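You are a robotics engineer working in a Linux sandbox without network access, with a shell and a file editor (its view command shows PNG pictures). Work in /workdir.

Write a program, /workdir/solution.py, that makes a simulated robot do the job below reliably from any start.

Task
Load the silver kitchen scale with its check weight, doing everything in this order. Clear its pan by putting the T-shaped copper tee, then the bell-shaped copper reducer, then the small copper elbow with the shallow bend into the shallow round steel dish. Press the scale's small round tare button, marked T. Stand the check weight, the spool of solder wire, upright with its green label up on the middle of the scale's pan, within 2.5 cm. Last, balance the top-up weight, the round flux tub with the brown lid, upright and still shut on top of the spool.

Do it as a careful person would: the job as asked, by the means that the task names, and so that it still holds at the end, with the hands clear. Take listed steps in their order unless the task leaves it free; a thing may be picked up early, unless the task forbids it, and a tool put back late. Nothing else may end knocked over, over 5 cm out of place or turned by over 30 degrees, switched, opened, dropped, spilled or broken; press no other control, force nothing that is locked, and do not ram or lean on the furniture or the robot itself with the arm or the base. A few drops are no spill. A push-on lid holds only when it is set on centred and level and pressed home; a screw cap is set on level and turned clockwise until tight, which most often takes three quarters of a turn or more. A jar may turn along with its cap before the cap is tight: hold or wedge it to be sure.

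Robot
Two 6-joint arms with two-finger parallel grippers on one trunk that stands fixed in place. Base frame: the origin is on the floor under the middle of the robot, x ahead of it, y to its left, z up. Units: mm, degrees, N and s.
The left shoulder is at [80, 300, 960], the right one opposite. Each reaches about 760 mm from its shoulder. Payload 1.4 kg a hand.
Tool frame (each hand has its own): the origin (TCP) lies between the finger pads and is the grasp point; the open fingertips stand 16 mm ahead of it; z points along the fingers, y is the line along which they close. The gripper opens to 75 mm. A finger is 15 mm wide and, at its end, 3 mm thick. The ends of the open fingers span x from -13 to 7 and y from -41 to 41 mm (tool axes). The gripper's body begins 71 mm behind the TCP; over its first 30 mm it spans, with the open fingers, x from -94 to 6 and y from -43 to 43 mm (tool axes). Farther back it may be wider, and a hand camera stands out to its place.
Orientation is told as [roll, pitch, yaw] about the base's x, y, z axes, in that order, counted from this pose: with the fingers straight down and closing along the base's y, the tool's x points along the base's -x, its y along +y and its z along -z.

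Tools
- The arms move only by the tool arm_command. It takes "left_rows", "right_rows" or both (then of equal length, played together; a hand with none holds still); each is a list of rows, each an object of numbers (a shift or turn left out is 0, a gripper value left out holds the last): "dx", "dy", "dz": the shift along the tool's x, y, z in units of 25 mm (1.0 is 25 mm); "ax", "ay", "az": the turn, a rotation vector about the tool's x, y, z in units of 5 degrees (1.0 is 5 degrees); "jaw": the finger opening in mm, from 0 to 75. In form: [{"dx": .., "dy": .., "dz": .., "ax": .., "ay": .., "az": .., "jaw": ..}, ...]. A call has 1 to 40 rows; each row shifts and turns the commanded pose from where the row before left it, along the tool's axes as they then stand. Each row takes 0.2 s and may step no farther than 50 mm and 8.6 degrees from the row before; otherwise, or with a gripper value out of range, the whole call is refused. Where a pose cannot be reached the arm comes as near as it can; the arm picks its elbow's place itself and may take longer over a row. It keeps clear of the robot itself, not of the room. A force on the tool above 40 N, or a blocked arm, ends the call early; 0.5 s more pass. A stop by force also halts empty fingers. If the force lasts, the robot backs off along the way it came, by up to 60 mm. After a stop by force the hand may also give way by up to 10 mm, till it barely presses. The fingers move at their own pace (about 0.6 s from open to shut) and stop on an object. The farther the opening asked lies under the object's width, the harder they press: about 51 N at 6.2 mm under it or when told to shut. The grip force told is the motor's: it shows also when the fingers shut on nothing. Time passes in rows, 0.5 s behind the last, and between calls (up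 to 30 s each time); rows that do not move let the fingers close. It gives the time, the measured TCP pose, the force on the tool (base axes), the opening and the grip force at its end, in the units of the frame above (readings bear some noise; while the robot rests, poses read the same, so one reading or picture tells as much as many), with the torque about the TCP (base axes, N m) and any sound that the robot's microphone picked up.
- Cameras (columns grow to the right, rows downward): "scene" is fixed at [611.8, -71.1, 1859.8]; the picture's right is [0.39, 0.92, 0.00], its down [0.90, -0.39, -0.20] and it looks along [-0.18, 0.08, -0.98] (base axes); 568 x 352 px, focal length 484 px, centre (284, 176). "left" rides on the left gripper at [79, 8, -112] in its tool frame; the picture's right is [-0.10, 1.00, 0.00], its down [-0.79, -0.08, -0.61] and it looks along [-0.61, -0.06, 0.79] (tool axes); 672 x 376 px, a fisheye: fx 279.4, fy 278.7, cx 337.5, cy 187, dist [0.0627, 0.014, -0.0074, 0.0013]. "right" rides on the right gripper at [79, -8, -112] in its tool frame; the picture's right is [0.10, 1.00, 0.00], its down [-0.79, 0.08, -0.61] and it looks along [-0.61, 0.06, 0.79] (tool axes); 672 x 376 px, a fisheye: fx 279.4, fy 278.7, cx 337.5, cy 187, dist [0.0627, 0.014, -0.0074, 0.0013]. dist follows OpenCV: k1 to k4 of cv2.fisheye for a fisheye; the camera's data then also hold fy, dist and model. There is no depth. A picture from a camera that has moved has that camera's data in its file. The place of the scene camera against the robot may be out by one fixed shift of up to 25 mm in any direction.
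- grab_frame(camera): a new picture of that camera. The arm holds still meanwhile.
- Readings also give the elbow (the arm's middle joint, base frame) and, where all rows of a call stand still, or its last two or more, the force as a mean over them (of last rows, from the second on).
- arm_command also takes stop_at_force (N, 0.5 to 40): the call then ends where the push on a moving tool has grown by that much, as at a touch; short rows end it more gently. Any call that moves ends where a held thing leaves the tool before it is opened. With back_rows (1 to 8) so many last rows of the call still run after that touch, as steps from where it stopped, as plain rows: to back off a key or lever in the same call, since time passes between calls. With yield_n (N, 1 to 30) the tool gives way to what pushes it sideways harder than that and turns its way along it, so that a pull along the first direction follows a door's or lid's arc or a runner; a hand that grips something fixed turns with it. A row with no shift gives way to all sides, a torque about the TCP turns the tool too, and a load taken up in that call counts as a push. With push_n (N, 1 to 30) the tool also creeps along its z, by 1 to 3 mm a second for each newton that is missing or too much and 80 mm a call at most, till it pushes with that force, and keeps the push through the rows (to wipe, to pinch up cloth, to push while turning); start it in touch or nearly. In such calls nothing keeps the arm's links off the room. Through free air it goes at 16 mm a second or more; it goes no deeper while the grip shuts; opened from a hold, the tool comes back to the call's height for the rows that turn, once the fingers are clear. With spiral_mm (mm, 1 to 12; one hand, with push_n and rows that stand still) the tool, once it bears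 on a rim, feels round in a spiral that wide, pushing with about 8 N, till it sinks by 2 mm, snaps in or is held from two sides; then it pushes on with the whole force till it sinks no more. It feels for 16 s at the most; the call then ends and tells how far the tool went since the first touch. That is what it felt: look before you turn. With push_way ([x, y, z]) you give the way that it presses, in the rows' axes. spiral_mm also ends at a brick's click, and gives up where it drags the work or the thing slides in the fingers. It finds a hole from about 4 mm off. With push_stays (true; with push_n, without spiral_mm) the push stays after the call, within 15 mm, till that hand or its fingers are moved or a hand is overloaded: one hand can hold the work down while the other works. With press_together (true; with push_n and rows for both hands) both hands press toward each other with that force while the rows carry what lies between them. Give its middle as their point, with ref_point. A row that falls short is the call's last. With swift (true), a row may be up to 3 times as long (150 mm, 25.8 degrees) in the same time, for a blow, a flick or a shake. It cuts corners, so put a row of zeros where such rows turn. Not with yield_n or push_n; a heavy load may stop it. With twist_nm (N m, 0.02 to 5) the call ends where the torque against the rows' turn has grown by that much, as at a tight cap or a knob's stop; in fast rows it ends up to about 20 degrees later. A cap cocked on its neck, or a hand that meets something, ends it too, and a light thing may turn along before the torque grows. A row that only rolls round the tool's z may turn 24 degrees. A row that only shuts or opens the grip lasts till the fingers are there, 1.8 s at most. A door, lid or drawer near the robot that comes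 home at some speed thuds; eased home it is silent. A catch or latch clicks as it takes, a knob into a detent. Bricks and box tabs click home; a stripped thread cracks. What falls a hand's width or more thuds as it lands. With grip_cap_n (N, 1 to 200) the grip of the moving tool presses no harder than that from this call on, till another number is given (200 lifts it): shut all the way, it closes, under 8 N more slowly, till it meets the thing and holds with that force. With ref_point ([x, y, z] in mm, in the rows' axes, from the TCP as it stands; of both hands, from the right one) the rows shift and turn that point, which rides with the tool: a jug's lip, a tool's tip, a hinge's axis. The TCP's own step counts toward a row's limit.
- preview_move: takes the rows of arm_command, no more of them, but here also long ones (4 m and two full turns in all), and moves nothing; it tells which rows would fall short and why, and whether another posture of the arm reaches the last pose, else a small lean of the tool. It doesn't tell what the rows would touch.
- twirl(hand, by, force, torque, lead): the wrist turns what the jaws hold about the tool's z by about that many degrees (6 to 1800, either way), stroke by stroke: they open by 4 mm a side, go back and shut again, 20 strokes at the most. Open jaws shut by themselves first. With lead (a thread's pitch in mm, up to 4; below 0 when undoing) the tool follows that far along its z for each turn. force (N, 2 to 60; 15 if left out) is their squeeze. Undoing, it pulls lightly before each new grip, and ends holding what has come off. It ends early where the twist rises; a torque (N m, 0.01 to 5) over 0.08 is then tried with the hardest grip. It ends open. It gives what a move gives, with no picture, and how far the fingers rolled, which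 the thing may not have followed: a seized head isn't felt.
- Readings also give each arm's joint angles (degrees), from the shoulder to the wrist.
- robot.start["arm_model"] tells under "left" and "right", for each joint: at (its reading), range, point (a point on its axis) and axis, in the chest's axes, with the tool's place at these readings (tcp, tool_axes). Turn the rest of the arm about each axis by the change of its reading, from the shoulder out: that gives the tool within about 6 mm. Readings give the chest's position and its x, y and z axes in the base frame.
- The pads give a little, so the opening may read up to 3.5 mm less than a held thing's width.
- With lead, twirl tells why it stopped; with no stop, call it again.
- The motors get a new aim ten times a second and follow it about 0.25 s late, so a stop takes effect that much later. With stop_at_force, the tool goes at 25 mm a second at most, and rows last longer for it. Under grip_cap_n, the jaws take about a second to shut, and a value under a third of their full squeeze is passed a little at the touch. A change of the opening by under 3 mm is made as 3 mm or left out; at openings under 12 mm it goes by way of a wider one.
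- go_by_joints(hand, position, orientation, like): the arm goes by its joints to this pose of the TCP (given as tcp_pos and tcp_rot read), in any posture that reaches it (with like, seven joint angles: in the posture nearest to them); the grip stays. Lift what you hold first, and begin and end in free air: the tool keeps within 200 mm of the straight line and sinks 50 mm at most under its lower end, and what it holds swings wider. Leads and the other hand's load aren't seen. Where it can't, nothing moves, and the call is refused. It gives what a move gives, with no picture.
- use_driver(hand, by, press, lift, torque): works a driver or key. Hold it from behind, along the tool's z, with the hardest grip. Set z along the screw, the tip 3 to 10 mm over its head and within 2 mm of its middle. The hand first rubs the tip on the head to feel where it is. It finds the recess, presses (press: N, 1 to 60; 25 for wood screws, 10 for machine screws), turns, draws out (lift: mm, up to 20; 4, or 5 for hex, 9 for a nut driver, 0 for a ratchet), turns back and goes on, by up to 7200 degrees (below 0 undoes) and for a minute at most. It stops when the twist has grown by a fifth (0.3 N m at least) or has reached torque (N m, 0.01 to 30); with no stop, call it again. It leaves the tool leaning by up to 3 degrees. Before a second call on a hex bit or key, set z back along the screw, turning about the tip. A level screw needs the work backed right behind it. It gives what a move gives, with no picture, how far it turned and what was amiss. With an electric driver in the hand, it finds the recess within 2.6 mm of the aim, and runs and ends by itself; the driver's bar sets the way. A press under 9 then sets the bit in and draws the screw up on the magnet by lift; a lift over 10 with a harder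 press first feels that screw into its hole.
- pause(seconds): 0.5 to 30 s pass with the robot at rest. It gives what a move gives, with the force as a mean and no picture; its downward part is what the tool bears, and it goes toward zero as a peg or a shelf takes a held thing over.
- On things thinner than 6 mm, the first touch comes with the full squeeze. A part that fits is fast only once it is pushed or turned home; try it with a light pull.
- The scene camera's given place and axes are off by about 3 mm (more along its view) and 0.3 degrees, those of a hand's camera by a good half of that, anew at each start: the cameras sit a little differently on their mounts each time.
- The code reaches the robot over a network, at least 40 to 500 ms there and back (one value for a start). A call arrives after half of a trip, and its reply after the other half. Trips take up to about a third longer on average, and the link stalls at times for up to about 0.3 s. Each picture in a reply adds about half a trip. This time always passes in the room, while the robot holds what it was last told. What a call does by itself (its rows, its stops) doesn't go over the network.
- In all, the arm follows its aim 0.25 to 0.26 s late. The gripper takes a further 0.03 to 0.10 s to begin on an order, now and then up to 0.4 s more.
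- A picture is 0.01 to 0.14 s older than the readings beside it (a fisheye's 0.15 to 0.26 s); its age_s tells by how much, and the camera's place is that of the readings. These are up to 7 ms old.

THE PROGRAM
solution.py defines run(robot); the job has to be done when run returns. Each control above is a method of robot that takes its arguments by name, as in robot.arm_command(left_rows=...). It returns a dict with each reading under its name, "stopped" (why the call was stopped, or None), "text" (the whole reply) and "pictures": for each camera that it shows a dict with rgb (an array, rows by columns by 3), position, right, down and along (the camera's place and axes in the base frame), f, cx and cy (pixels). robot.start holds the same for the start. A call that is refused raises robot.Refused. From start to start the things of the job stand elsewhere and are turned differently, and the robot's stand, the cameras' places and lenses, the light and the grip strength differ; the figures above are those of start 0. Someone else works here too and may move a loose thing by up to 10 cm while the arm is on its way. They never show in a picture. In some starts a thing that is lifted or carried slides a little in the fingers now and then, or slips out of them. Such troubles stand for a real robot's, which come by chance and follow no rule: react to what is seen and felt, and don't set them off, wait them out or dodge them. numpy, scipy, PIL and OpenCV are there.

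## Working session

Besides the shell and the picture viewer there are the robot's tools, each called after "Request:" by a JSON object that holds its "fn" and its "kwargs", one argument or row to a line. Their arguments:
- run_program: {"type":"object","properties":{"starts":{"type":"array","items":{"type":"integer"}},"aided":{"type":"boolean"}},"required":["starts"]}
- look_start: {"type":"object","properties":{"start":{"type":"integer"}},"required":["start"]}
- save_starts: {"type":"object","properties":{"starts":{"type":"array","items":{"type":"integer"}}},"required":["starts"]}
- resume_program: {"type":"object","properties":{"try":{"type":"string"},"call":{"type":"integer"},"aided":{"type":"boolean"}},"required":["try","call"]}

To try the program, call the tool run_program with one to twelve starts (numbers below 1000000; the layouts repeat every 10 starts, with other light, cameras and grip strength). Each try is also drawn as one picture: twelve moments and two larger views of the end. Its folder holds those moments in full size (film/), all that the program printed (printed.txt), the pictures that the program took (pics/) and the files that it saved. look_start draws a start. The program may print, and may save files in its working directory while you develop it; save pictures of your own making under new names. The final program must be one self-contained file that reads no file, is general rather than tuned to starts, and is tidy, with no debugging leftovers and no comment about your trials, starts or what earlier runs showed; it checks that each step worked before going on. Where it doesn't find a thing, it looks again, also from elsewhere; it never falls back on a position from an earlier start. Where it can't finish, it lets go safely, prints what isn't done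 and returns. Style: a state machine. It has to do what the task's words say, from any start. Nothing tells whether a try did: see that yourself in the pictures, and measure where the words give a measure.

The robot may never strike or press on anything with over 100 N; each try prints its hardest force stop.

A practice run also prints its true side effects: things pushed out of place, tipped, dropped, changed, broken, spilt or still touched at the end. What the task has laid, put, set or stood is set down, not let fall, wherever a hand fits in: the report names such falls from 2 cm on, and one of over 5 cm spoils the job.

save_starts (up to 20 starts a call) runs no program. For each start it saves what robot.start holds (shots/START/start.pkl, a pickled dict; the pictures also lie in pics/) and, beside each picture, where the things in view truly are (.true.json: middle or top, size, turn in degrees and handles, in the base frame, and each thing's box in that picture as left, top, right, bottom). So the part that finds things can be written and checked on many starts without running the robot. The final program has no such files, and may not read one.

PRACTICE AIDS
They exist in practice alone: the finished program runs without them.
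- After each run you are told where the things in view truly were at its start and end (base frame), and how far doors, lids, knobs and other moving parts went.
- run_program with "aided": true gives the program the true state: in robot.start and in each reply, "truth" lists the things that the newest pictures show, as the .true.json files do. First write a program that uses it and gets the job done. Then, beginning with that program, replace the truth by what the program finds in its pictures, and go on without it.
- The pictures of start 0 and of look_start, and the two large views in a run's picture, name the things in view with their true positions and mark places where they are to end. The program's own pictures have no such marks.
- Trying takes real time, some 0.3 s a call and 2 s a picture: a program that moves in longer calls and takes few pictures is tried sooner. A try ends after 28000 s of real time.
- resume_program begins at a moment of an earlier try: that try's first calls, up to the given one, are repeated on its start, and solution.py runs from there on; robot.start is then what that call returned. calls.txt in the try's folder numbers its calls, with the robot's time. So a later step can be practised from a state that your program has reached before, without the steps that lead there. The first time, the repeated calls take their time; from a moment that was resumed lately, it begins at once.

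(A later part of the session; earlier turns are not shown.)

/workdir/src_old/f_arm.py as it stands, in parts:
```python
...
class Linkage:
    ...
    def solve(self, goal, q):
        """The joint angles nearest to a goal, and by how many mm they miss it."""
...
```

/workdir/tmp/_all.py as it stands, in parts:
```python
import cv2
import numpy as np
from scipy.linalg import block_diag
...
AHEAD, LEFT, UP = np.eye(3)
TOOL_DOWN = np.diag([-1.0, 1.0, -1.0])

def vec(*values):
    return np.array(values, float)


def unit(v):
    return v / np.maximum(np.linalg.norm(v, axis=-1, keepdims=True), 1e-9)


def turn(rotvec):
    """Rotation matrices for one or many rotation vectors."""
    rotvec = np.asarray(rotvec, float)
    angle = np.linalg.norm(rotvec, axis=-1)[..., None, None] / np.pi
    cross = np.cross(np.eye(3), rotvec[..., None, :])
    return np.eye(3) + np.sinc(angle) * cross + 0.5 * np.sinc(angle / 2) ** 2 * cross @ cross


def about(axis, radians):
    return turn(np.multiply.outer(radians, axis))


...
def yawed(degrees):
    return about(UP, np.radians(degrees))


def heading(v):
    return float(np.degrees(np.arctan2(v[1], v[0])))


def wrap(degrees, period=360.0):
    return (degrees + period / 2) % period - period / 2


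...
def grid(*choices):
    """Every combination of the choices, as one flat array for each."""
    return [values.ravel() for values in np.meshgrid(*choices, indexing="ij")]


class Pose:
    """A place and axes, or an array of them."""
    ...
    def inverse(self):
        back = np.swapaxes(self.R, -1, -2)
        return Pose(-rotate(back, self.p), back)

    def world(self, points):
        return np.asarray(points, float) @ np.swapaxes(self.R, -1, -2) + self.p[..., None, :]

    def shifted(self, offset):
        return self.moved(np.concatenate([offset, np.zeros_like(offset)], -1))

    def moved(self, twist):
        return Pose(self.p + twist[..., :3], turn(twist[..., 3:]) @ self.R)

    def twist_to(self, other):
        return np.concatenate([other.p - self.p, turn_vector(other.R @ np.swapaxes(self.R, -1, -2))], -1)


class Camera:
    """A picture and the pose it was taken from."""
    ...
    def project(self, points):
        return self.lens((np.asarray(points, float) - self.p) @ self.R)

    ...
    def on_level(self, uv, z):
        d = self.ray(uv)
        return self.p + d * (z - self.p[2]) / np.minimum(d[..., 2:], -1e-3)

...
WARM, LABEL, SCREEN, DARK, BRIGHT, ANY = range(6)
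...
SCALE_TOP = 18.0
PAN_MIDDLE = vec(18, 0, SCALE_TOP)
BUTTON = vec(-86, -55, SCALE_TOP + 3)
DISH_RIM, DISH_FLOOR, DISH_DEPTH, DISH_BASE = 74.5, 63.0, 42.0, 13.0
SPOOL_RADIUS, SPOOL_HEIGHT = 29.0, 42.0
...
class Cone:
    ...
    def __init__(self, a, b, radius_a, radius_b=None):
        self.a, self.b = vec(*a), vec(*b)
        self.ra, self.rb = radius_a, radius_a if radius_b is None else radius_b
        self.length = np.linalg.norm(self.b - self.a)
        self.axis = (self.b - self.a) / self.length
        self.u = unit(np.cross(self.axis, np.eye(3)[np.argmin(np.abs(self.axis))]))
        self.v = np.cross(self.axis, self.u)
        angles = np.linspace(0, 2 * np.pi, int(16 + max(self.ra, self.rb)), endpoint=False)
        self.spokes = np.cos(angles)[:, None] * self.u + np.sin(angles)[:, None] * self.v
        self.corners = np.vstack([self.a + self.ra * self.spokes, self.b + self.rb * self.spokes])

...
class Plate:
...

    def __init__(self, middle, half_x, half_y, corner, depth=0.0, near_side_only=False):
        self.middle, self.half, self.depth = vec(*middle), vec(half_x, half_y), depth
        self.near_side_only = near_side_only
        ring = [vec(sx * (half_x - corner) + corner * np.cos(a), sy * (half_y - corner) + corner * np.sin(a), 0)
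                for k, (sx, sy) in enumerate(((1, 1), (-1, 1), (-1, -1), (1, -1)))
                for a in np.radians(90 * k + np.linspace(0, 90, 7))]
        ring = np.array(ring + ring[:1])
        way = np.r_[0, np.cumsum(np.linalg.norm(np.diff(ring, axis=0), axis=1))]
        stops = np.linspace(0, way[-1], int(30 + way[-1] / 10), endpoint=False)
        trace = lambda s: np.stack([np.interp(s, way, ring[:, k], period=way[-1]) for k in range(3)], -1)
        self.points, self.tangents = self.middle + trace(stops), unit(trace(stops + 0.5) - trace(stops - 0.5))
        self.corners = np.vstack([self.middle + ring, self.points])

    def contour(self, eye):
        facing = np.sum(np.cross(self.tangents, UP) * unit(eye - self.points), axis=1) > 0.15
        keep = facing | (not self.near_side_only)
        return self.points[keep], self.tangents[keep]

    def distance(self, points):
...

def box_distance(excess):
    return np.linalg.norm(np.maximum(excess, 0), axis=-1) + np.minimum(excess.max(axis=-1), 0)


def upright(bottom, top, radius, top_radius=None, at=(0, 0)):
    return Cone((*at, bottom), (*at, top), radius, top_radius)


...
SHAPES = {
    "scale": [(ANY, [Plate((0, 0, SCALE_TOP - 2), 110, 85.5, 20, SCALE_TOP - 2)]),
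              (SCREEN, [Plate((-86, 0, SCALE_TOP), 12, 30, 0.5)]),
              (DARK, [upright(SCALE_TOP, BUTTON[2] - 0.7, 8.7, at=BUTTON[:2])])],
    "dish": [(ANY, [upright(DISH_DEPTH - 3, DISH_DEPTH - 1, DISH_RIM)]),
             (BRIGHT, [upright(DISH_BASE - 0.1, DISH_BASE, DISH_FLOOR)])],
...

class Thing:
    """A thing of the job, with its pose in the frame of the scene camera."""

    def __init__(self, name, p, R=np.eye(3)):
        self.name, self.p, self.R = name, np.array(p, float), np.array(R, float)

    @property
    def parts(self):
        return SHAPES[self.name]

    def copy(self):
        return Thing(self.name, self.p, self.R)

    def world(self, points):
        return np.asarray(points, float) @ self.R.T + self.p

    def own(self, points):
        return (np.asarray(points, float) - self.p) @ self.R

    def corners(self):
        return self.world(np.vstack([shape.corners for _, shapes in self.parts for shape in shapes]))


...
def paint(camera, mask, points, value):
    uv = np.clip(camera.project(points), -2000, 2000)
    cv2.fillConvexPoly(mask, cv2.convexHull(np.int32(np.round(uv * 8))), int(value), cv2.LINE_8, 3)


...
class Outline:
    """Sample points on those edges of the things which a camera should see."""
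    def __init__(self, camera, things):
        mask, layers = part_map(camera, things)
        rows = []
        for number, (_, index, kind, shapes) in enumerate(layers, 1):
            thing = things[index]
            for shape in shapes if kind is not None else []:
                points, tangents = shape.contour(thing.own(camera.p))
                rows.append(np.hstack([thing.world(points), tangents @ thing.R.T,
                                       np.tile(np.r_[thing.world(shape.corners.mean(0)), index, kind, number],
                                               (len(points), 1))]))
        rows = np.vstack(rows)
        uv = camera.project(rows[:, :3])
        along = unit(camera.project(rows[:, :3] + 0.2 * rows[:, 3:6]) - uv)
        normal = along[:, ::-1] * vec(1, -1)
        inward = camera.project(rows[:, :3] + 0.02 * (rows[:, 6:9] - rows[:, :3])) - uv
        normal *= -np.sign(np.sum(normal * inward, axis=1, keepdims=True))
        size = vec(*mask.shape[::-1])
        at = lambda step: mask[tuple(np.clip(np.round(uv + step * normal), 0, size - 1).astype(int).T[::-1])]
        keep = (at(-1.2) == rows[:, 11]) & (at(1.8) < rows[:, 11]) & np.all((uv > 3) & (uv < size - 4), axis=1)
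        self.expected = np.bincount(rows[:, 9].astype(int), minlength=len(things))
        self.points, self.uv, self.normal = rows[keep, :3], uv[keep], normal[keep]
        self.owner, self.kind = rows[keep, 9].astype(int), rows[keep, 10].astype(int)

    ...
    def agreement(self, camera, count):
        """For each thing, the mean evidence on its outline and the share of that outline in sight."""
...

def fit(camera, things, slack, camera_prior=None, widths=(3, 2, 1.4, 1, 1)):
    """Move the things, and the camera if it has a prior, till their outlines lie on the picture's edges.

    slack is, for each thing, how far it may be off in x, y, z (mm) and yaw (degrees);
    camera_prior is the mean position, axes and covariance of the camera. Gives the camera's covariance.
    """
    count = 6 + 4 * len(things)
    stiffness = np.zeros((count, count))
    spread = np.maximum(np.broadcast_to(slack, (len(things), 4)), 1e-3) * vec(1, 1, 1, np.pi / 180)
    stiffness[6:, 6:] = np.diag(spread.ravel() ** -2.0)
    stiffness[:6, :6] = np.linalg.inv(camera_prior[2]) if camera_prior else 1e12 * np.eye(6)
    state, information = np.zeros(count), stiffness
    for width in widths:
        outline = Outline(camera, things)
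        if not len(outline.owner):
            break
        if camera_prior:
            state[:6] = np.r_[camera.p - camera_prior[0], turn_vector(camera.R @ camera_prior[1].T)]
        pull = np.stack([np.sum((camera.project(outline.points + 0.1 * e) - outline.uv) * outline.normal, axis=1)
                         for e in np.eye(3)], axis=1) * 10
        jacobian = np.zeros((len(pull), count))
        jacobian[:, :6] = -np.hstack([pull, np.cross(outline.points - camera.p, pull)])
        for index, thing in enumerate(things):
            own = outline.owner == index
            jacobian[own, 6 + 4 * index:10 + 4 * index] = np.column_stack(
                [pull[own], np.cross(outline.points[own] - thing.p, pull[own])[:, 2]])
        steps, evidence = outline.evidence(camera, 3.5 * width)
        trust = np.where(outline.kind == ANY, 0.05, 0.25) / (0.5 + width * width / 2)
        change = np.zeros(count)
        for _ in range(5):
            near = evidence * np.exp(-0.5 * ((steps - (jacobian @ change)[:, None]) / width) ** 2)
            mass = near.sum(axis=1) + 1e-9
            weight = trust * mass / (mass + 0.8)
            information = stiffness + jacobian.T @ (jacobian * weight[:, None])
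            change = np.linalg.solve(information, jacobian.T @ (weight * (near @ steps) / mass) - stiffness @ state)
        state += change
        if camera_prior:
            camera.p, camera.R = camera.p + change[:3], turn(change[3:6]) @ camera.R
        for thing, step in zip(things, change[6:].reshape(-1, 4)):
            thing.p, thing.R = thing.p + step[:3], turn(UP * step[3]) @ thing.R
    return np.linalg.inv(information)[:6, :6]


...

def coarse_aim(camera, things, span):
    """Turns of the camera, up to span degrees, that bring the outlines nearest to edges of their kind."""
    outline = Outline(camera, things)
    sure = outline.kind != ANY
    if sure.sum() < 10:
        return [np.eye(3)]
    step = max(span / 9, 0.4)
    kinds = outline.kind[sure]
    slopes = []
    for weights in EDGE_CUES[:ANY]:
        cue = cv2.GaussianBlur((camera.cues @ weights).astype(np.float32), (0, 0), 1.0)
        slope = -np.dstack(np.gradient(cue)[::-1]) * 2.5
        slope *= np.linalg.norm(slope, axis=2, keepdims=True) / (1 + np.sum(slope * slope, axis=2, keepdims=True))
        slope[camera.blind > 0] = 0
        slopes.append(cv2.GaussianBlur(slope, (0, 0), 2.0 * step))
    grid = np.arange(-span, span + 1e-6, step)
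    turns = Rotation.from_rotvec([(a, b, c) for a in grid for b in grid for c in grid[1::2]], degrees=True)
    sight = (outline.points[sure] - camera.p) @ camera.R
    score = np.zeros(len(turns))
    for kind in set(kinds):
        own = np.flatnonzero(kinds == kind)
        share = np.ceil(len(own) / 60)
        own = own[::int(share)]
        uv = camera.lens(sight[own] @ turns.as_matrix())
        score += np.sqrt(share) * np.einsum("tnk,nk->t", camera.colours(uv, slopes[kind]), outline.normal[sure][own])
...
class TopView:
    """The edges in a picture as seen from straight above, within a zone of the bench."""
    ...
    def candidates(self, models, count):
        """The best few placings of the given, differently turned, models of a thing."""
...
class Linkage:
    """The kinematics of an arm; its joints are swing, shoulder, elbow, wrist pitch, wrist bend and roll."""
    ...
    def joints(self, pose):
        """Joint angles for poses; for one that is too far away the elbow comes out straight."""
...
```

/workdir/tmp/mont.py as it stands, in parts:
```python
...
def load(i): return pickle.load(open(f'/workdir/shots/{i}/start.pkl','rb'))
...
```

```bash
cd /workdir; python3 - <<'E'
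s=open('src/a_geom.py').read()
s=s.replace('''import cv2
''','''from collections import Counter, namedtuple

import cv2
''')
s=s.replace('''    def world(self, points):
        return np.asarray(points, float) @ np.swapaxes(self.R, -1, -2) + self.p[..., None, :]
''','''    def point(self, own):
        return self.p + self.R @ own

    def world(self, points):
        return points @ np.swapaxes(self.R, -1, -2) + self.p[..., None, :]

    def own(self, points):
        return (points - self.p) @ self.R
''')
s=s.replace('''def wrap(degrees, period=360.0):''','''def apart(a, b):
    """The distance between two points as seen from above."""
    return np.linalg.norm((a - b)[..., :2], axis=-1)


def wrap(degrees, period=360.0):''')
s=s.replace('''    return float(np.degrees(np.arctan2(v[1], v[0])))''','''    return np.degrees(np.arctan2(v[..., 1], v[..., 0]))''')
s=s.replace('''def vec(*values):''','''class Trouble(Exception):
    """A step did not go as planned."""


def vec(*values):''')
open('src/a_geom.py','w').write(s)

s=open('src/b_things.py').read()
s=s.replace(', depth=0.0, near_side_only=False):',', depth=0.0):').replace('        self.near_side_only = near_side_only\n','')
s=s.replace('''        facing = np.sum(np.cross(self.tangents, UP) * unit(eye - self.points), axis=1) > 0.15
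        keep = facing | (not self.near_side_only)
        return self.points[keep], self.tangents[keep]
''','''        return self.points, self.tangents
''')
s=s.replace('''def box_distance(excess):''','''class DishWall:
    """The sloping wall of the dish."""

    foot, brim = vec(DISH_FLOOR, DISH_BASE), vec(DISH_RIM - 1.5, DISH_DEPTH - 1.5)

    def distance(self, points):
        offset = np.stack([np.hypot(points[..., 0], points[..., 1]), points[..., 2]], -1) - self.foot
        slope = self.brim - self.foot
        share = np.clip(offset @ slope / (slope @ slope), -0.4, 1)
        return np.linalg.norm(offset - share[..., None] * slope, axis=-1) - 2


def box_distance(excess):''')
s=s[:s.index('class Thing')]+'''FITTINGS = ("tee", "reducer", "elbow")

# The ways in which a thing can lie at rest: its axes, the height of its origin, and the step of its possible yaws.
FACE_DOWN, ON_SIDE = about(AHEAD, np.pi), about(LEFT, np.pi / 2)
RESTS = {"scale": [(np.eye(3), 0, 6)], "dish": [(np.eye(3), 0, 360)], "spool": [(np.eye(3), 0, 360)],
         "tub": [(np.eye(3), 0, 360)], "reducer": [(np.eye(3), 0, 360), (ON_SIDE, 21.7, 15)],
         "tee": [(np.eye(3), 12, 15), (FACE_DOWN, 12, 15)], "elbow": [(np.eye(3), 8.8, 15)]}


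class Thing(Pose):
    """A thing of the job, with its pose in the frame of the scene camera."""

    def __init__(self, name, p, R=np.eye(3)):
        super().__init__(p, R)
        self.name, self.parts = name, SHAPES[name]
        self.shapes = [shape for _, shapes in self.parts for shape in shapes]

    def at(self, pose):
        return Thing(self.name, pose.p, pose.R)

    def corners(self):
        return self.world(np.vstack([shape.corners for shape in self.shapes]))

    def middle(self):
        return self.corners().mean(axis=0)

    def foot(self):
        return self.corners()[:, 2].min()
'''
open('src/b_things.py','w').write(s)

s=open('src/c_fit.py').read()
s=s.replace('thing.world(shape.corners.mean(0))','thing.point(shape.corners.mean(0))')
s=s[:s.index('def fit(')]+'''def fit(camera, things, slack, camera_prior=None, widths=(3, 2, 1.4, 1, 1)):
    """Move the things, and the camera if it has a prior, till their outlines lie on the picture's edges.

    slack is, for each thing, how far it may be off sideways and in height (mm), in tilt and in yaw (degrees);
    camera_prior is the mean pose and covariance of the camera. Gives the camera's covariance.
    """
    count = 6 + 6 * len(things)
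    spread = np.maximum(np.reshape(slack, (-1, 4))[:, [0, 0, 1, 2, 2, 3]], 1e-3) * np.repeat([1, np.pi / 180], 3)
    stiffness = block_diag(np.linalg.inv(camera_prior[1]) if camera_prior else 1e12 * np.eye(6),
                           np.diag(spread.ravel() ** -2.0))
    state, information = np.zeros(count), stiffness
    for width in widths:
        outline = Outline(camera, things)
        if not len(outline.owner):
            break
        if camera_prior:
            state[:6] = camera_prior[0].twist_to(camera)
        pull = np.stack([np.sum((camera.project(outline.points + 0.1 * e) - outline.uv) * outline.normal, axis=1)
                         for e in np.eye(3)], axis=1) * 10
        jacobian = np.zeros((len(pull), count))
        jacobian[:, :6] = -np.hstack([pull, np.cross(outline.points - camera.p, pull)])
        for index, thing in enumerate(things):
            own = outline.owner == index
            jacobian[own, 6 + 6 * index:12 + 6 * index] = np.hstack(
                [pull[own], np.cross(outline.points[own] - thing.p, pull[own])])
        steps, evidence = outline.evidence(camera, 3.5 * width)
        trust = np.where(outline.kind == ANY, 0.05, 0.25) / (0.5 + width * width / 2)
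        change = np.zeros(count)
        for _ in range(5):
            near = evidence * np.exp(-0.5 * ((steps - (jacobian @ change)[:, None]) / width) ** 2)
            mass = near.sum(axis=1) + 1e-9
            weight = trust * mass / (mass + 0.8)
            information = stiffness + jacobian.T @ (jacobian * weight[:, None])
            change = np.linalg.solve(information, jacobian.T @ (weight * (near @ steps) / mass) - stiffness @ state)
        state += change
        for body, step in zip([camera] + things, change.reshape(-1, 6)):
            body.p, body.R = body.p + step[:3], turn(step[3:]) @ body.R
    return np.linalg.inv(information)[:6, :6]
'''
open('src/c_fit.py','w').write(s)

s=open('src/d_hand.py').read()
s='''

# Sections of a finger from tip to root: z, how far it reaches along -x, and its thickness.
FINGER = np.array([(16, 9, 3.5), (-14, 26, 9), (-57, 58, 27), (-72, 90, 27)], float)
FINGER_EDGE = 7.0
FULL_OPENING = 75.0
HAND_CAMERA, CAMERA_FOOT = vec(82, 0, -116), vec(-10, 0, -135)


def fingers(opening, depths):
    """Points round both fingers at these depths, in the tool frame."""
    sections = [(z, *(np.interp(-z, -FINGER[:, 0], FINGER[:, k]) for k in (1, 2))) for z in depths]
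    return np.array([[(x, side * (opening / 2 + y), z) for z, back, thick in sections
                      for x in np.linspace(-back, FINGER_EDGE, 3) for y in (0, thick)] for side in (-1, 1)])


def hand_body():
    return np.column_stack(grid(np.linspace(-94, 6, 4), np.linspace(-43, 43, 4), (-67, -110, -150)))


def hand_balls(opening, held=None):
    """The hand, its camera and what it holds as balls (x, y, z, radius) in the tool frame."""
    groups = [(fingers(opening, [16, 11, 5, -2, -10, -20, -32, -45, -60]).reshape(-1, 3), 0), (hand_body(), 6),
              (np.linspace(HAND_CAMERA, CAMERA_FOOT, 6), 10), (HAND_CAMERA[None], 23)]
    if held:
        groups.append((held.corners()[::2], 0))
    return np.vstack([np.column_stack([points, np.full(len(points), radius)]) for points, radius in groups])


def blind_spots(camera, hand, opening):
    """Mark where the gripper and the lens's dark border fill a hand camera's picture."""
    pieces = [finger for k in range(3) for finger in fingers(opening - 1, FINGER[k:k + 2, 0])]
    for piece in pieces + [hand_body()]:
        paint(camera, camera.blind, hand.world(((piece[:, None] + piece) / 2).reshape(-1, 3)), 1)
    rows, columns = np.indices(camera.blind.shape)
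    camera.blind[np.hypot(columns - camera.centre[0], rows - camera.centre[1]) > 1.16 * camera.f[0]] = 1


'''+s[s.index('def coarse_aim'):].replace('grid = np','angles = np').replace('for a in grid for b in grid for c in grid[1::2]], degrees=True)','for a in angles for b in angles for c in angles[1::2]], degrees=True)')
open('src/d_hand.py','w').write(s)
E
cat >> src/f_arm.py <<'E'


def variances(mm, degrees):
    return np.diag(np.repeat([mm, np.radians(degrees)], 3) ** 2)


class PoseError:
    """How the true hand lies off its reading: a Gaussian process over the postures it was seen in."""

    def __init__(self, linkage):
        self.linkage, self.sights, self.errors, self.noises = linkage, [], [], []

    def sight(self, q, number):
        in_tool = np.kron(np.diag([2.0, np.radians(2.5)]), self.linkage.pose(q).R)
        return q, number, np.hstack([np.eye(6, 3) * 15, self.linkage.jacobian(q) * np.radians(0.7), in_tool])

    @staticmethod
    def kernel(a, b):
        alike, recent = np.exp(-np.sum((a[0] - b[0]) ** 2)), 0.5 ** abs(a[1] - b[1])
        return a[2] @ b[2].T + alike * variances(2, 0.5) + recent * variances(0.9, 0.25)

    def add(self, q, error, noise):
        self.sights.append(self.sight(q, len(self.sights) + 1))
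        self.errors.append(error)
        self.noises.append(noise + variances(0.2, 0.05))
        gram = np.block([[self.kernel(a, b) for b in self.sights] for a in self.sights])
        self.inverse = np.linalg.inv(gram + block_diag(*self.noises))

    def predict(self, q, later=0):
        """Mean and covariance of the twist from the read pose to the true one."""
        here = self.sight(q, len(self.sights) + later)
        if not self.sights:
            return np.zeros(6), self.kernel(here, here)
        cross = np.hstack([self.kernel(here, other) for other in self.sights])
        gain = cross @ self.inverse
        return gain @ np.concatenate(self.errors), self.kernel(here, here) - gain @ cross.T


JOINT_FRICTION = np.radians([0.12, 0.55, 0.45, 0.4, 0.3, 0.3])
JOINT_STIFFNESS = vec(80, 80, 80, 20, 10, 10) * 1000
ROW_TIME, MOST_ROWS = 0.2, 40


def tool_axes(azimuth, lean, tilt=0.0):
    """Fingers leaning out from straight down toward an azimuth, their closing line tilted out of level."""
    return yawed(azimuth) @ about(AHEAD, np.radians(tilt)) @ about(LEFT, -np.radians(lean)) @ TOOL_DOWN


def stride(twist):
    return np.maximum(np.linalg.norm(twist[..., :3], axis=-1), 200 * np.linalg.norm(twist[..., 3:], axis=-1))


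class Arm:
    """One arm, moved by true poses in the frame of the scene camera."""

    def __init__(self, robot, side):
        self.robot, self.side = robot, side
        self.linkage = Linkage(robot.start["arm_model"][side], np.array(robot.start["chest position"]))
        self.error = PoseError(self.linkage)
        self.take(robot.start)
        self.command, self.bias, self.jaw = self.read, np.zeros(6), self.width

    def take(self, reply):
        self.reply = reply
        axes = Rotation.from_euler("xyz", reply[f"{self.side}_tcp_rot"], degrees=True).as_matrix() @ TOOL_DOWN
        self.read, self.width = Pose(reply[f"{self.side}_tcp_pos"], axes), float(reply[f"{self.side}_width"])
        self.q = self.linkage.joints(self.read)

    @property
    def pose(self):
        return self.read.moved(self.error.predict(self.q)[0])

    def bearing(self, point):
        return heading(point - self.linkage.base)

    def error_at(self, goal):
        return self.error.predict(self.linkage.joints(goal.moved(-self.error.predict(self.q)[0])))[0]

    def spare(self, poses, near):
        """For poses round a given one, the degrees that are left to the nearest limit of a joint."""
        return self.linkage.spare(self.linkage.joints(poses.moved(-self.error_at(near))))

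    def send(self, postures, rest=2, **options):
        """Command these joint postures, a row each."""
        rows = []
        for q in postures:
            twist = self.command.twist_to(self.linkage.pose(q))
            parts = int(stride(twist) // 28) + 1
            for _ in range(parts):
                step = np.r_[twist[:3] @ self.command.R / 25, np.degrees(twist[3:] @ self.command.R) / 5] / parts
                rows.append(dict(zip(("dx", "dy", "dz", "ax", "ay", "az"), map(float, step))))
                self.command = self.command.moved(twist / parts)
        rows = [dict(row, jaw=float(self.jaw)) for row in rows + [{}] * rest]
        for first in range(0, len(rows), MOST_ROWS):
            self.take(self.robot.arm_command(**{f"{self.side}_rows": rows[first:first + MOST_ROWS]}, **options))
            if self.reply["stopped"]:
                self.command, self.bias = self.read, np.zeros(6)
                raise Trouble(self.reply["stopped"].split(";")[0])

    def postures(self, goals, speed):
        """Joint postures, a row apart, on a way through the goals that starts and ends gently."""
        stops = [self.pose, *goals]
        twists = np.array([a.twist_to(b) for a, b in zip(stops, stops[1:])])
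        marks = np.r_[0, np.cumsum(stride(twists) + 1e-6)]
        times = np.linspace(0, 1, int(np.ceil(marks[-1] / (ROW_TIME * speed))) + 2)[1:]
        shares = 0.5 * times + 0.25 * (1 - np.cos(np.pi * times))
        places = np.interp(shares * marks[-1], marks, np.arange(len(marks)))
        legs = np.minimum(places.astype(int), len(twists) - 1)
        poses = Pose([stop.p for stop in stops], [stop.R for stop in stops])[legs]
        errors = np.outer(1 - shares, self.error.predict(self.q)[0]) + np.outer(shares, self.error_at(goals[-1]))
        path = self.linkage.joints(poses.moved(twists[legs] * (places - legs)[:, None]).moved(-errors))
        if self.linkage.spare(path).min() < min(-8, self.linkage.spare(self.q) - 1):
            raise Trouble("the way is out of reach")
        return path

    def go(self, *goals, speed=130, touching=False):
        """Go through the goals, with the commands ahead of the joints by their friction and their sag."""
        before, path, lead, commands = self.q, self.postures(goals, speed), np.zeros(6), []
        for q, step in zip(path, np.diff([before, *path], axis=0)):
            lead = np.clip(lead + step / np.radians(0.06), -1, 1)
            commands.append(q + lead * JOINT_FRICTION + self.bias)
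        self.send(commands)
        if touching:
            return
        miss = path[-1] - self.q
        if np.abs(miss).max() > np.radians(5):
            self.command, self.bias = self.read, np.zeros(6)
        else:
            slid = (np.abs(lead) > 0.99) & (np.abs(path[-1] - before) > np.radians(0.1))
            self.bias = np.clip(self.bias + 0.7 * slid * miss, -0.08, 0.08)

    def push(self, force):
        """Build up a force (N) from the fingertips, by commanding each joint as far ahead as that takes."""
        twist = self.linkage.jacobian(self.q).T @ np.r_[force, np.cross(self.read.R[:, 2] * FINGER[0, 0], force)]
        ahead = twist / JOINT_STIFFNESS + np.sign(twist) * JOINT_FRICTION * (np.abs(twist) > 100)
        self.send([self.q + self.bias + share * ahead for share in np.linspace(0.2, 1, 5)], rest=3)

    def grip(self, opening, force=200):
        self.jaw = opening
        self.send([], rest=8 if opening == 0 else 4, grip_cap_n=force)

    def look(self, things, slack):
        """Take a picture with the hand's camera and find from the things in it where the hand truly is.

        Gives the camera and the things as they fit the picture.
        """
        camera = Camera(self.robot.grab_frame(camera=self.side)["pictures"][self.side])
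        blind_spots(camera, self.read, self.width)
        mount = self.read.inverse() @ camera
        mean, spread = self.error.predict(self.q, later=1)
        expected = self.read.moved(mean) @ mount
        to_camera = np.eye(6)
        to_camera[:3, 3:] = np.cross(self.read.R @ mount.p, np.eye(3))
        prior = 2 * to_camera @ spread @ to_camera.T
        doubt = np.degrees(np.sqrt(np.trace(spread[3:, 3:]) + np.trace(spread[:3, :3]) / 250 ** 2))
        camera.p, camera.R = expected.p, expected.R
        results = []
        for aim in [np.eye(3)] + coarse_aim(camera, things, float(np.clip(1.5 * doubt, 3, 12))):
            camera.p, camera.R = expected.p, expected.R @ aim
            fitted = [thing.at(thing) for thing in things]
            covariance = fit(camera, fitted, slack, (expected, prior), (6, 4, 3, 2, 1.4, 1, 1)[0 if doubt > 2 else 2:])
            outline, off = Outline(camera, fitted), expected.twist_to(camera)
            match, share = outline.agreement(camera, len(things))
            score = np.sum((match - 0.15) * share * outline.expected) - off @ np.linalg.solve(prior, off)
            results.append((score, camera.p, camera.R, covariance, fitted))
        camera.score, camera.p, camera.R, covariance, fitted = max(results, key=lambda result: result[0])
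        if camera.score > 8:
            error = self.read.twist_to(Pose(camera.p, camera.R) @ mount.inverse())
            back = np.linalg.inv(to_camera)
            own_share = np.linalg.inv(np.linalg.inv(covariance) - 0.999 * np.linalg.inv(prior))
            seen = mean + back @ own_share @ np.linalg.solve(covariance, to_camera @ (error - mean))
            self.error.add(self.q, seen, back @ own_share @ back.T)
        return camera, fitted
E
cat >> src/e_scene.py <<'E'


LIKELY_LEVELS, WORK_ZONE = (855, 890, 925), (vec(560, 0, 0), (290, 420))
CONVINCING = {"scale": 0.25, "dish": 0.2, "spool": 0.25, "tub": 0.3, "tee": 0.15, "reducer": 0.2, "elbow": 0.15}


class Bench:
    """Where the things of the job are believed to be."""

    def __init__(self):
        self.things = {}

    def __getitem__(self, name):
        return self.things[name]

    def but(self, *names):
        return [thing for name, thing in self.things.items() if name not in names]

    def put(self, thing):
        """Note a thing's pose; what lies in the dish goes along with it."""
        if thing.name == "dish" and "dish" in self.things:
            for other in self.but("dish"):
                if other.name in FITTINGS and self.in_dish(other.middle()):
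                    other.p = other.p + thing.p - self["dish"].p
        self.things[thing.name] = thing

    def in_dish(self, point):
        return "dish" in self.things and apart(point, self["dish"].p) < DISH_FLOOR

    def on_pan(self, point):
        return np.all(np.abs(self["scale"].own(point)[:2]) < SHAPES["scale"][0][1][0].half)

    def level_under(self, point, name):
        """The height of what a thing would rest on there."""
        if name == "tub" and "spool" in self.things and apart(point, self["spool"].p) < SPOOL_RADIUS:
            return self["spool"].p[2] + SPOOL_HEIGHT
        if name in FITTINGS and self.in_dish(point):
            return self["dish"].p[2] + DISH_BASE
        return self["scale"].p[2] + SCALE_TOP * (name != "dish" and self.on_pan(point))

    def seek_scale(self, camera):
        """The best fit of the scale in a picture, and how well it fits."""
        known = self.things.get("scale")
        middle, half = (known.p, (130, 130)) if known else WORK_ZONE
        view, results = TopView(camera, middle, half), []
        for level in [known.p[2]] if known else LIKELY_LEVELS:
            models = [Thing("scale", np.r_[middle[:2], level], yawed(yaw)) for yaw in range(0, 360, 6)]
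            for scale in view.candidates(models, 2):
                fit(camera, [scale], (10, 0 if known else 25, 0, 6), widths=(3, 2, 1.4, 1, 1, 0.8))
                match, share = Outline(camera, [scale]).agreement(camera, 1)
                results.append((match[0] * np.sqrt(share[0]), scale))
        return max(results, key=lambda result: result[0])

    def seek(self, camera, name, middle, half, others):
        """The best fit of a thing within a zone of a picture, beside the others, and how well it fits."""
        if name == "scale":
            return self.seek_scale(camera)
        blind, results = camera.blind.copy(), []
        for shape, other in [(shape, other) for other in others if other.name not in ("scale", "dish")
                             for shape in other.shapes]:
            paint(camera, camera.blind, other.world(shape.corners), 1)
        view, level = TopView(camera, middle, half), self.level_under(middle, name)
        for axes, height, step in RESTS[name]:
            models = [Thing(name, np.r_[middle[:2], level + height], yawed(yaw) @ axes) for yaw in range(0, 360, step)]
            for thing in view.candidates(models, 3):
                centre = thing.middle()
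                rise = self.level_under(centre, name) - level
                thing.p = thing.p + camera.on_level(camera.project(centre), centre[2] + rise) - centre
                fit(camera, [thing], (5, 0, 0, 10 * (step < 360)), widths=(3, 2, 1.4, 1, 0.8))
                match, share = Outline(camera, [thing] + others).agreement(camera, 1 + len(others))
                results.append((match[0] * np.sqrt(share[0]), thing))
        camera.blind = blind
        return max(results, key=lambda result: result[0])

    def zone(self, name):
        """Where to search: round the last known place, else the pan for a fitting, else the whole bench."""
        if name in self.things:
            return self[name].middle(), (150, 150)
        return (self["scale"].p, (130, 130)) if name in FITTINGS else WORK_ZONE

    def survey(self, camera, names):
        """Find these things afresh in a picture; gives the names of those that it doesn't show."""
        missing = []
        for name in names:
            found = [thing for thing in self.things.values() if thing.name not in names[names.index(name):] + missing]
            score, thing = self.seek(camera, name, *self.zone(name), found)
            if score > CONVINCING[name]:
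                self.put(thing)
            elif name == "scale":
                return list(names)
            else:
                missing.append(name)
        return missing
E
cat > src/g_plan.py <<'E'


class Obstacles:
    """The things as solids: floors, which a hand or its load may come down to, and walls, which it must clear."""

    FAR = 40.0

    def __init__(self, things, level, stand=None):
        self.level, self.floors, self.walls = level, [], []
        for thing in things:
            reach = np.linalg.norm(thing.corners() - thing.middle(), axis=1).max() + self.FAR + 20
            solid = lambda shapes: (thing, thing.middle(), reach, shapes)
            if thing.name == "dish":
                self.floors.append(solid([upright(0, DISH_BASE, DISH_FLOOR)]))
                self.walls.append(solid([DishWall()]))
            else:
                (self.floors if thing.name in ("scale", stand) else self.walls).append(solid(thing.shapes))

    def gaps(self, poses, balls):
        """For each pose of a body made of balls, its least distance to a floor and to a wall."""
        points, gaps = poses.world(balls[:, :3]), []
        for solids, gap in ((self.floors, points[..., 2] - self.level), (self.walls, np.full(points.shape[:-1], 99.0))):
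            for thing, middle, reach, shapes in solids:
                near = (np.abs(points - middle) < reach).all(axis=-1) & (points[..., 2] < self.level + 150)
                own = thing.own(points[near])
                gap[near] = np.minimum(gap[near], np.min([shape.distance(own) for shape in shapes], axis=0))
            gaps.append(np.minimum((gap - balls[:, 3]).min(axis=-1), self.FAR))
        return gaps


def shortfall(value, wanted):
    return np.maximum(wanted - value, 0)


def reach_cost(arm, poses, lift):
    """What it costs that the arm is near its limits at these poses or just above them; endless beyond them."""
    near = poses[len(poses.p) // 2]
    spare = np.minimum(arm.spare(poses, near), arm.spare(poses.shifted(UP * lift), near))
    return np.where(spare < 4, np.inf, 0.004 * shortfall(spare, 35) ** 2)


def gap_cost(floor, wall):
    return np.where((floor < -0.5) | (wall < 0.5), np.inf, 0.1 * shortfall(wall, 9) ** 2)


def cheapest(cost, count):
    order = np.argsort(cost)[:count]
    return order[np.isfinite(cost[order])]


# A way to take a thing: the spot between the fingers and the heading of their closing line in the thing's frame
# (None for a round thing), its width there, the point of the finger that comes to the spot, how far short of the
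# spot that stays, the fingertips' height over the support, and a cost.
Grip = namedtuple("Grip", "spot across width pad short height cost")
TIP_PAD, FLAT_PAD, EDGE_PAD = vec(0, 0, 10), vec(-4, 0, 2), vec(-13, 0, 7)
GRIPS = {
    "tee": [Grip(vec(*spot, 0), across, width, TIP_PAD, 0, 2.5, cost) for spot, across, width, cost in (
        ((-2, 7), 90, 38, 0), ((19, 0), 90, 24, 1), ((-22, 0), 90, 17, 2), ((0, 0), 0, 58, 2), ((-2, 20), 0, 18, 3))],
    "elbow": [Grip(vec(*spot, 0), across, width, TIP_PAD, 0, 1.5, cost) for spot, across, width, cost in (
        ((-0.6, 1.5), 112.5, 21, 0), ((-11, 0), 90, 17, 0.7), ((7.6, 7.6), 135, 17, 0.7), ((-2.5, 6), 22.5, 40, 2))],
    "reducer": [Grip(vec(0, 0, 18), None, 43, FLAT_PAD, 0, 6, 0)],
    "spool": [Grip(vec(0, 0, 21), None, 58, FLAT_PAD, 0, 9, 0)],
    "tub": [Grip(vec(0, 0, 30), None, 70, EDGE_PAD, 14, 9, 0)],
}
Grasp = namedtuple("Grasp", "cost pose opening width held")


def grasps(arm, bench, thing):
    """Ways for an arm to take a thing, the best first."""
    found, small = [], thing.name in ("tee", "elbow")
    obstacles = Obstacles(bench.but("tub") if thing.name == "tub" else bench.but(), bench["scale"].p[2])
    for grip in GRIPS[thing.name]:
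        spot = thing.point(grip.spot)
        bearing, lying = arm.bearing(spot), abs(thing.R[2, 2]) < 0.5
        free = grip.across is None and not lying
        facing = heading(thing.R[:, 2]) if lying else heading(thing.R @ yawed(grip.across or 0)[:, 0]) + 90
        facing = bearing if free else bearing + wrap(facing - bearing, 180)
        skew, lean, tilt = grid(np.arange(-48, 49, 8) if free else np.arange(-20, 21, 5),
                                np.arange(34 if thing.name == "tub" else 10, 61, 3),
                                [0] if free else [0, -8, 8, -16, 16])
        axes = tool_axes(facing + skew, lean, tilt)
        for play in (10, 6):
            opening = min(grip.width + 2 * play, FULL_OPENING)
            poses = Pose(spot - axes @ grip.pad - grip.short * yawed(facing + skew)[..., 0], axes)
            tips = poses.world(fingers(opening, [FINGER[0, 0]]).reshape(-1, 3))[..., 2].min(axis=1)
            poses.p[:, 2] += thing.foot() + grip.height - tips
            cost = (grip.cost + (0.02 if free else 0.06) * np.abs(skew) + 0.1 * np.abs(tilt)
                    + 0.03 * np.abs(lean - (42 if thing.name == "tub" else 30)) + reach_cost(arm, poses, 35))
            best = cheapest(cost, 250)
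            floor, wall = obstacles.gaps(poses[best], hand_balls(opening))
            cost = cost[best] + gap_cost(floor, wall)
            for k, total in zip(best[cheapest(cost, 40)], cost[cheapest(cost, 40)]):
                aligned = yawed(0 if free else skew[k])
                held = poses[k].inverse() @ Pose(spot + aligned @ (thing.p - spot), aligned @ thing.R)
                found.append(Grasp(total, poses[k], opening, grip.width, thing.at(held)))
    return sorted(found, key=lambda grasp: grasp.cost)


def spots_for(bench, name):
    """Where the middle of a thing may come to, at the height of the support, and the name of that support."""
    if name == "spool":
        return bench["scale"].world(PAN_MIDDLE[None]), "scale"
    if name == "tub":
        return bench["spool"].world(UP[None] * SPOOL_HEIGHT), "spool"
    offsets = np.column_stack(grid(np.arange(-48, 49, 6), np.arange(-48, 49, 6), [DISH_BASE]))
    return bench["dish"].p + offsets[np.hypot(*offsets[:, :2].T) < 48], "dish"


def release_opening(width):
    return min(width + 11, FULL_OPENING)


def placing(arm, bench, held, rest, width, near=None):
    """The cost of the best way to set a held thing down in the attitude of rest, and the hand's pose for it."""
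    spots, support = spots_for(bench, held.name)
    level = rest.R @ held.R.T
    index, skew, lean = grid(np.arange(len(spots)), np.arange(-40, 41, 8),
                             [0, -10, 10, 20] if held.name in ("tee", "elbow") else [0])
    azimuth = arm.bearing(spots[index]) + skew
    axes = yawed(azimuth) @ about(LEFT, -np.radians(lean)) @ yawed(90 - heading(level[:, 1])) @ level
    poses = Pose(spots[index] - axes @ held.middle(), axes)
    balls = hand_balls(release_opening(width), held)
    foot, lowest = (poses.world(points)[..., 2].min(axis=1) for points in (held.corners()[::2], balls[:, :3]))
    fall = shortfall(lowest, foot)
    poses.p[:, 2] += spots[index, 2] - foot + fall
    cost = 0.02 * np.abs(skew) + 0.08 * np.abs(lean) + 0.3 * fall + reach_cost(arm, poses, 30 if support == "dish" else 15)
    if support == "dish":
        offset = spots[index] - bench["dish"].p
        room = 0.04 * np.hypot(*offset[:, :2].T) + 0.02 * np.sum(offset * yawed(azimuth)[..., 0], axis=1)
        cost += (3 - room) * (held.name != FITTINGS[-1])
    if near:
        cost += 0.03 * stride(near.twist_to(poses))
    best = cheapest(cost, 1200)
    obstacles = Obstacles(bench.but(held.name), bench["scale"].p[2], support)
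    cost = cost[best] + gap_cost(*obstacles.gaps(poses[best], balls))
    return (cost.min(), poses[best[np.argmin(cost)]]) if np.isfinite(cost).any() else (np.inf, None)


def plan_transfer(arms, bench, thing):
    """The arm and the grasp with which a thing is best taken and set down at its goal."""
    plans = []
    for arm in arms:
        tried = []
        for grasp in grasps(arm, bench, thing):
            if len(tried) == 14 or (plans and grasp.cost + 1 > min(plan[0] for plan in plans)):
                break
            if all(stride(grasp.pose.twist_to(other)) > 19 for other in tried):
                tried.append(grasp.pose)
                plans.append((grasp.cost + placing(arm, bench, grasp.held, thing, grasp.width)[0], arm, grasp))
    cost, arm, grasp = min(plans, key=lambda plan: plan[0], default=(np.inf, None, None))
    if not np.isfinite(cost):
        raise Trouble(f"no way to bring the {thing.name} to its place")
    return arm, grasp


def plan_press(arms, bench):
    """The arm and the pose at which its shut fingertips touch the middle of the tare button."""
    button, plans = bench["scale"].point(BUTTON), []
    for arm in arms:
        skew, lean = grid(np.arange(-30, 31, 10), np.arange(12, 50, 3))
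        axes = tool_axes(arm.bearing(button) + skew, lean)
        poses = Pose(button - axes @ vec(FINGER_EDGE, 0, FINGER[0, 0]), axes)
        wall = Obstacles(bench.but(), bench["scale"].p[2]).gaps(poses, hand_balls(0))[1]
        cost = 0.02 * np.abs(skew) + 0.05 * lean + reach_cost(arm, poses, 50) + gap_cost(0, wall)
        plans.append((cost.min(), arm, poses[np.argmin(cost)]))
    cost, arm, pose = min(plans, key=lambda plan: plan[0])
    if not np.isfinite(cost):
        raise Trouble("no way to the tare button")
    return arm, pose


def route(arm, goal, balls, obstacles, margin):
    """Poses on the lowest way to the goal that keeps a margin: the straight line, lifted and drawn in as needed."""
    start = arm.pose
    twist = start.twist_to(goal)
    count = int(stride(twist) // 16) + 2
    line = start.moved(np.linspace(0, 1, count)[:, None] * twist)
    lift, pull = grid(np.arange(0, 131, 8), np.arange(0, 106, 15))
    step = np.hypot(lift - lift[:, None], pull - pull[:, None])
    step = np.where(step > 23, np.inf, 0.002 * step ** 2)
    layers = []
    for k in range(count):
        offsets = np.outer(lift, UP) - np.outer(pull, yawed(arm.bearing(line.p[k]))[:, 0])
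        poses = Pose(line.p[k] + offsets, np.tile(line.R[k], (len(lift), 1, 1)))
        gap = np.minimum(*obstacles.gaps(poses, balls))
        layers.append((poses, 0.012 * lift + 0.008 * pull + 0.1 * shortfall(gap, margin) ** 2
                       + 5 * shortfall(gap, 0) ** 2 + shortfall(arm.spare(poses, line[k]), 6) ** 2, gap))
    layers = layers[:1] * 5 + layers + layers[-1:] * 5
    total, sources = np.where(lift + pull == 0, 0, np.inf), []
    for _, cost, _ in layers[1:]:
        sources.append(np.argmin(total + step, axis=1))
        total = np.min(total + step, axis=1) + cost
    nodes = [0]
    for source in sources[::-1]:
        nodes.insert(0, source[nodes[0]])
    gaps = [gap[node] for (_, _, gap), node in zip(layers, nodes)]
    if min(gaps) < min(gaps[0], gaps[-1], 0) - 2:
        raise Trouble("the way is blocked")
    return [poses[node] for (poses, _, _), node in zip(layers, nodes)]
E
cat > tmp/dev.py <<'E'
import sys,pickle,json,glob,time,os
src=''.join(open(f).read() for f in sorted(glob.glob('/workdir/src/[a-z]_*.py')))
open('/workdir/tmp/_all.py','w').write(src)
sys.path.insert(0,'/workdir/tmp')
import _all
from _all import *
np.set_printoptions(precision=1,suppress=True,linewidth=200)
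def rpy2R(r): return Rotation.from_euler('xyz',r,degrees=True).as_matrix()@TOOL_DOWN
def start_of(i): return pickle.load(open(f'/workdir/shots/{i}/start.pkl','rb'))
def truth_things(i):
    T={t['name']:t for t in json.load(open(f'/workdir/shots/{i%10}/pics/000_scene.true.json'))['things']}
    c=lambda n:np.array(T[n].get('centre',T[n].get('top')))
    f=lambda n,d=(0,0):np.r_[c(n)[:2]+d,T[n]['foot_top_z'][0]]
    s=c('kitchen scale pan')-PAN_MIDDLE
    return [Thing('scale',s),Thing('dish',f('steel parts dish')),Thing('spool',f('solder wire spool',(33,0))),Thing('tub',s+[-100,190,0]),
      Thing('tee',s+[48,40,30]),Thing('elbow',s+[-15,49.3,26.8]),Thing('reducer',f('copper reducer coupling'))]
def draw(cam,things,S=2,flip=True):
    im=cv2.resize(cam.rgb,None,fx=S,fy=S,interpolation=cv2.INTER_CUBIC)
    o=Outline(cam,things)
    if len(o.owner):
      e=o.evidence(cam,1)[1].max(1)
      for uv,k in zip(o.uv,e):
        x,y=np.int32(np.round((uv+.5)*S-.5)); im[y:y+2 if S>2 else y+1,x:x+2]=(0,255,0) if k>0.35 else (255,0,255)
    return im[::-1,::-1].copy() if flip and cam.dist is not None else im
def show(ims,cols=2,path='/workdir/tmp/z.png'):
    ims=list(ims); h=max(i.shape[0] for i in ims); w=max(i.shape[1] for i in ims)
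    ims=[np.pad(i,((0,h-i.shape[0]),(0,w-i.shape[1]),(0,0))) for i in ims]
    while len(ims)%cols: ims.append(ims[0]*0)
    cv2.imwrite(path,np.vstack([np.hstack(ims[i:i+cols]) for i in range(0,len(ims),cols)])[:,:,::-1])
def frames(run):
    L=pickle.load(open(glob.glob(f'/workdir/runs/{run}*/log.pkl')[0],'rb')); last=None; out=[]
    for n,k,r in L:
        if 'left_tcp_pos' in r: last=r
        if n=='grab_frame': out.append((k['camera'],r['pictures'][k['camera']],last))
    return out,L
E
rm -f tmp/scenefits.pkl tmp/shapefit.pkl
cat > tmp/t2.py <<'E'
from dev import *
ORDER=['scale','dish','spool','tub','reducer','tee','elbow']
def job(i):
    C=Camera(start_of(i)['pictures']['scene']); t0=time.time(); B=Bench(); sc=[]
    seek=B.seek
    def s2(*a):
        r=seek(*a); sc.append(int(r[0]*100)); return r
    B.seek=s2
    miss=B.survey(C,ORDER); T={t.name:t for t in truth_things(i)}; s=B['scale']
    print(i,s.p-T['scale'].p,round(heading(s.R[:,0]),1),*[t.name[:3]+str((s.own(t.p)-T['scale'].own(T[t.name].p))[:2].round().astype(int)) for t in B.but('scale')],[(round(heading(B[n].R[:,0])),round(B[n].R[2,2])) for n in ('tee','elbow','reducer') if n in B.things],sc,miss,round(time.time()-t0,1),flush=True)
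if __name__=='__main__':
    import multiprocessing as mp
    cv2.setNumThreads(1)
    mp.Pool(2).map(job,range(20),1)
E
cd tmp; OMP_NUM_THREADS=1 python3 t2.py
```

```text
1 [-7.1 -2.5  9.2] 0.1 dis[ 1 -2] spo[-1 -1] tub[ 434 -218] red[ 0 -2] tee[0 0] elb[0 1] [(0, 1), (0, 1), (0, 1)] [59, 50, 60, 59, 45, 33, 40] [] 6.1
0 [ 2.1  9.4 -5.5] 0.2 dis[3 1] spo[ 0 -3] tub[-1  2] red[ 1 -1] tee[2 0] elb[1 2] [(-2, 1), (0, 1), (0, 1)] [50, 72, 65, 78, 68, 55, 69] [] 6.3
2 [ 8.5 15.9  6. ] -0.0 dis[1 0] spo[ 0 -1] tub[-1  2] red[ 0 -1] tee[1 0] elb[0 1] [(-2, 1), (1, 1), (0, 1)] [49, 68, 61, 62, 67, 44, 55] [] 6.0
3 [-13.1   1.    6.9] 0.4 dis[ 2 -1] spo[-1  0] tub[ 437 -219] red[ 0 -1] tee[-1 -1] elb[1 1] [(2, 1), (-1, 1), (0, 1)] [60, 50, 56, 58, 46, 38, 52] [] 6.2
4 [11.9  2.4 -7.5] -0.1 dis[2 3] spo[ 1 -2] tub[-1  4] red[ 0 -1] tee[2 1] elb[0 2] [(-1, 1), (-1, 1), (0, 1)] [66, 67, 62, 77, 68, 55, 69] [] 6.1
5 [  3.1 -21.6  -0.7] -0.0 dis[3 2] spo[ 0 -3] tub[0 2] red[1 0] tee[1 0] elb[1 2] [(-1, 1), (0, 1), (0, 1)] [64, 61, 58, 78, 60, 56, 62] [] 6.3
6 [-0.3  7.4 -5. ] 0.4 dis[3 2] spo[ 0 -2] tub[0 2] red[1 0] tee[1 1] elb[1 2] [(-2, 1), (0, 1), (0, 1)] [57, 61, 60, 78, 62, 45, 52] [] 6.3
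7 [-9.3 10.8  9.6] 0.2 dis[0 0] spo[ 2 -4] tub[0 1] red[ 0 -1] tee[0 0] elb[0 1] [(-1, 1), (0, 1), (0, 1)] [64, 62, 58, 80, 63, 55, 65] [] 6.4
8 [-0.9 -0.4 -3. ] 0.3 dis[4 4] spo[ 2 -3] tub[-2  5] red[0 0] tee[2 1] elb[1 2] [(-1, 1), (1, 1), (0, 1)] [54, 64, 69, 79, 66, 59, 67] [] 6.2
9 [ -4.3 -11.7  -1.2] 0.2 dis[2 1] spo[-1 -3] tub[0 1] red[1 1] tee[1 0] elb[0 1] [(-1, 1), (-1, 1), (0, 1)] [61, 55, 47, 76, 58, 50, 48] [] 6.2
10 [-16.5  -9.6  -4.5] -0.0 dis[3 1] spo[ 1 -3] tub[1 2] red[0 0] tee[1 0] elb[1 1] [(-2, 1), (-1, 1), (0, 1)] [61, 59, 62, 83, 52, 49, 59] [] 6.2
11 [-1.5 10.5 11. ] 0.3 dis[1 0] spo[-1 -3] tub[ 0 -2] red[ 0 -2] tee[ 1 -1] elb[0 0] [(-1, 1), (0, 1), (0, 1)] [68, 55, 61, 54, 51, 42, 52] [] 6.2
12 [ 12.3 -12.5  -8.9] 0.6 dis[3 3] spo[ 3 -5] tub[1 3] red[ 0 -1] tee[2 0] elb[0 1] [(-1, 1), (-6, 1), (0, 1)] [55, 68, 62, 72, 66, 55, 66] [] 6.3
13 [ -5.2 -19.3   5.3] 0.4 dis[ 2 -1] spo[-1  0] tub[ 435 -221] red[ 0 -1] tee[0 0] elb[-1  1] [(0, 1), (-1, 1), (0, 1)] [53, 49, 54, 48, 53, 41, 52] [] 6.0
15 [-7.9 -7.7 -0.7] 0.4 dis[1 1] spo[ 0 -2] tub[-3  2] red[ 0 -1] tee[1 0] elb[0 1] [(-1, 1), (0, 1), (0, 1)] [57, 63, 64, 78, 67, 60, 69] [] 5.9
14 [  7.  -16.6  10.7] -0.2 dis[-1 -2] spo[0 0] tub[-1  0] red[-1 -1] tee[1 0] elb[0 1] [(1, 1), (0, 1), (0, 1)] [62, 66, 64, 77, 63, 55, 67] [] 6.3
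16 [ 8.  10.3 -1. ] 0.4 dis[ 0 -1] spo[ 0 -2] tub[1 0] red[ 0 -1] tee[1 0] elb[0 1] [(0, 1), (0, 1), (0, 1)] [70, 70, 65, 58, 61, 55, 63] [] 6.3
17 [10.5 -2.6  8.9] 0.1 dis[-1 -2] spo[-1  0] tub[ 0 -2] red[ 0 -1] tee[0 0] elb[-1  1] [(-1, 1), (-1, 1), (0, 1)] [58, 72, 54, 85, 71, 49, 59] [] 6.4
18 [ 5.5 15.3  6.9] 0.1 dis[ 0 -1] spo[ 0 -1] tub[-2  2] red[0 0] tee[1 0] elb[0 1] [(-2, 1), (0, 1), (0, 1)] [57, 64, 56, 82, 66, 53, 68] [] 6.1
19 [-11.8   6.5   0.8] 0.4 dis[2 0] spo[-2 -2] tub[-2  2] red[-1  0] tee[1 0] elb[0 1] [(-1, 1), (-1, 1), (0, 1)] [46, 70, 71, 78, 66, 56, 64] [] 6.4
```

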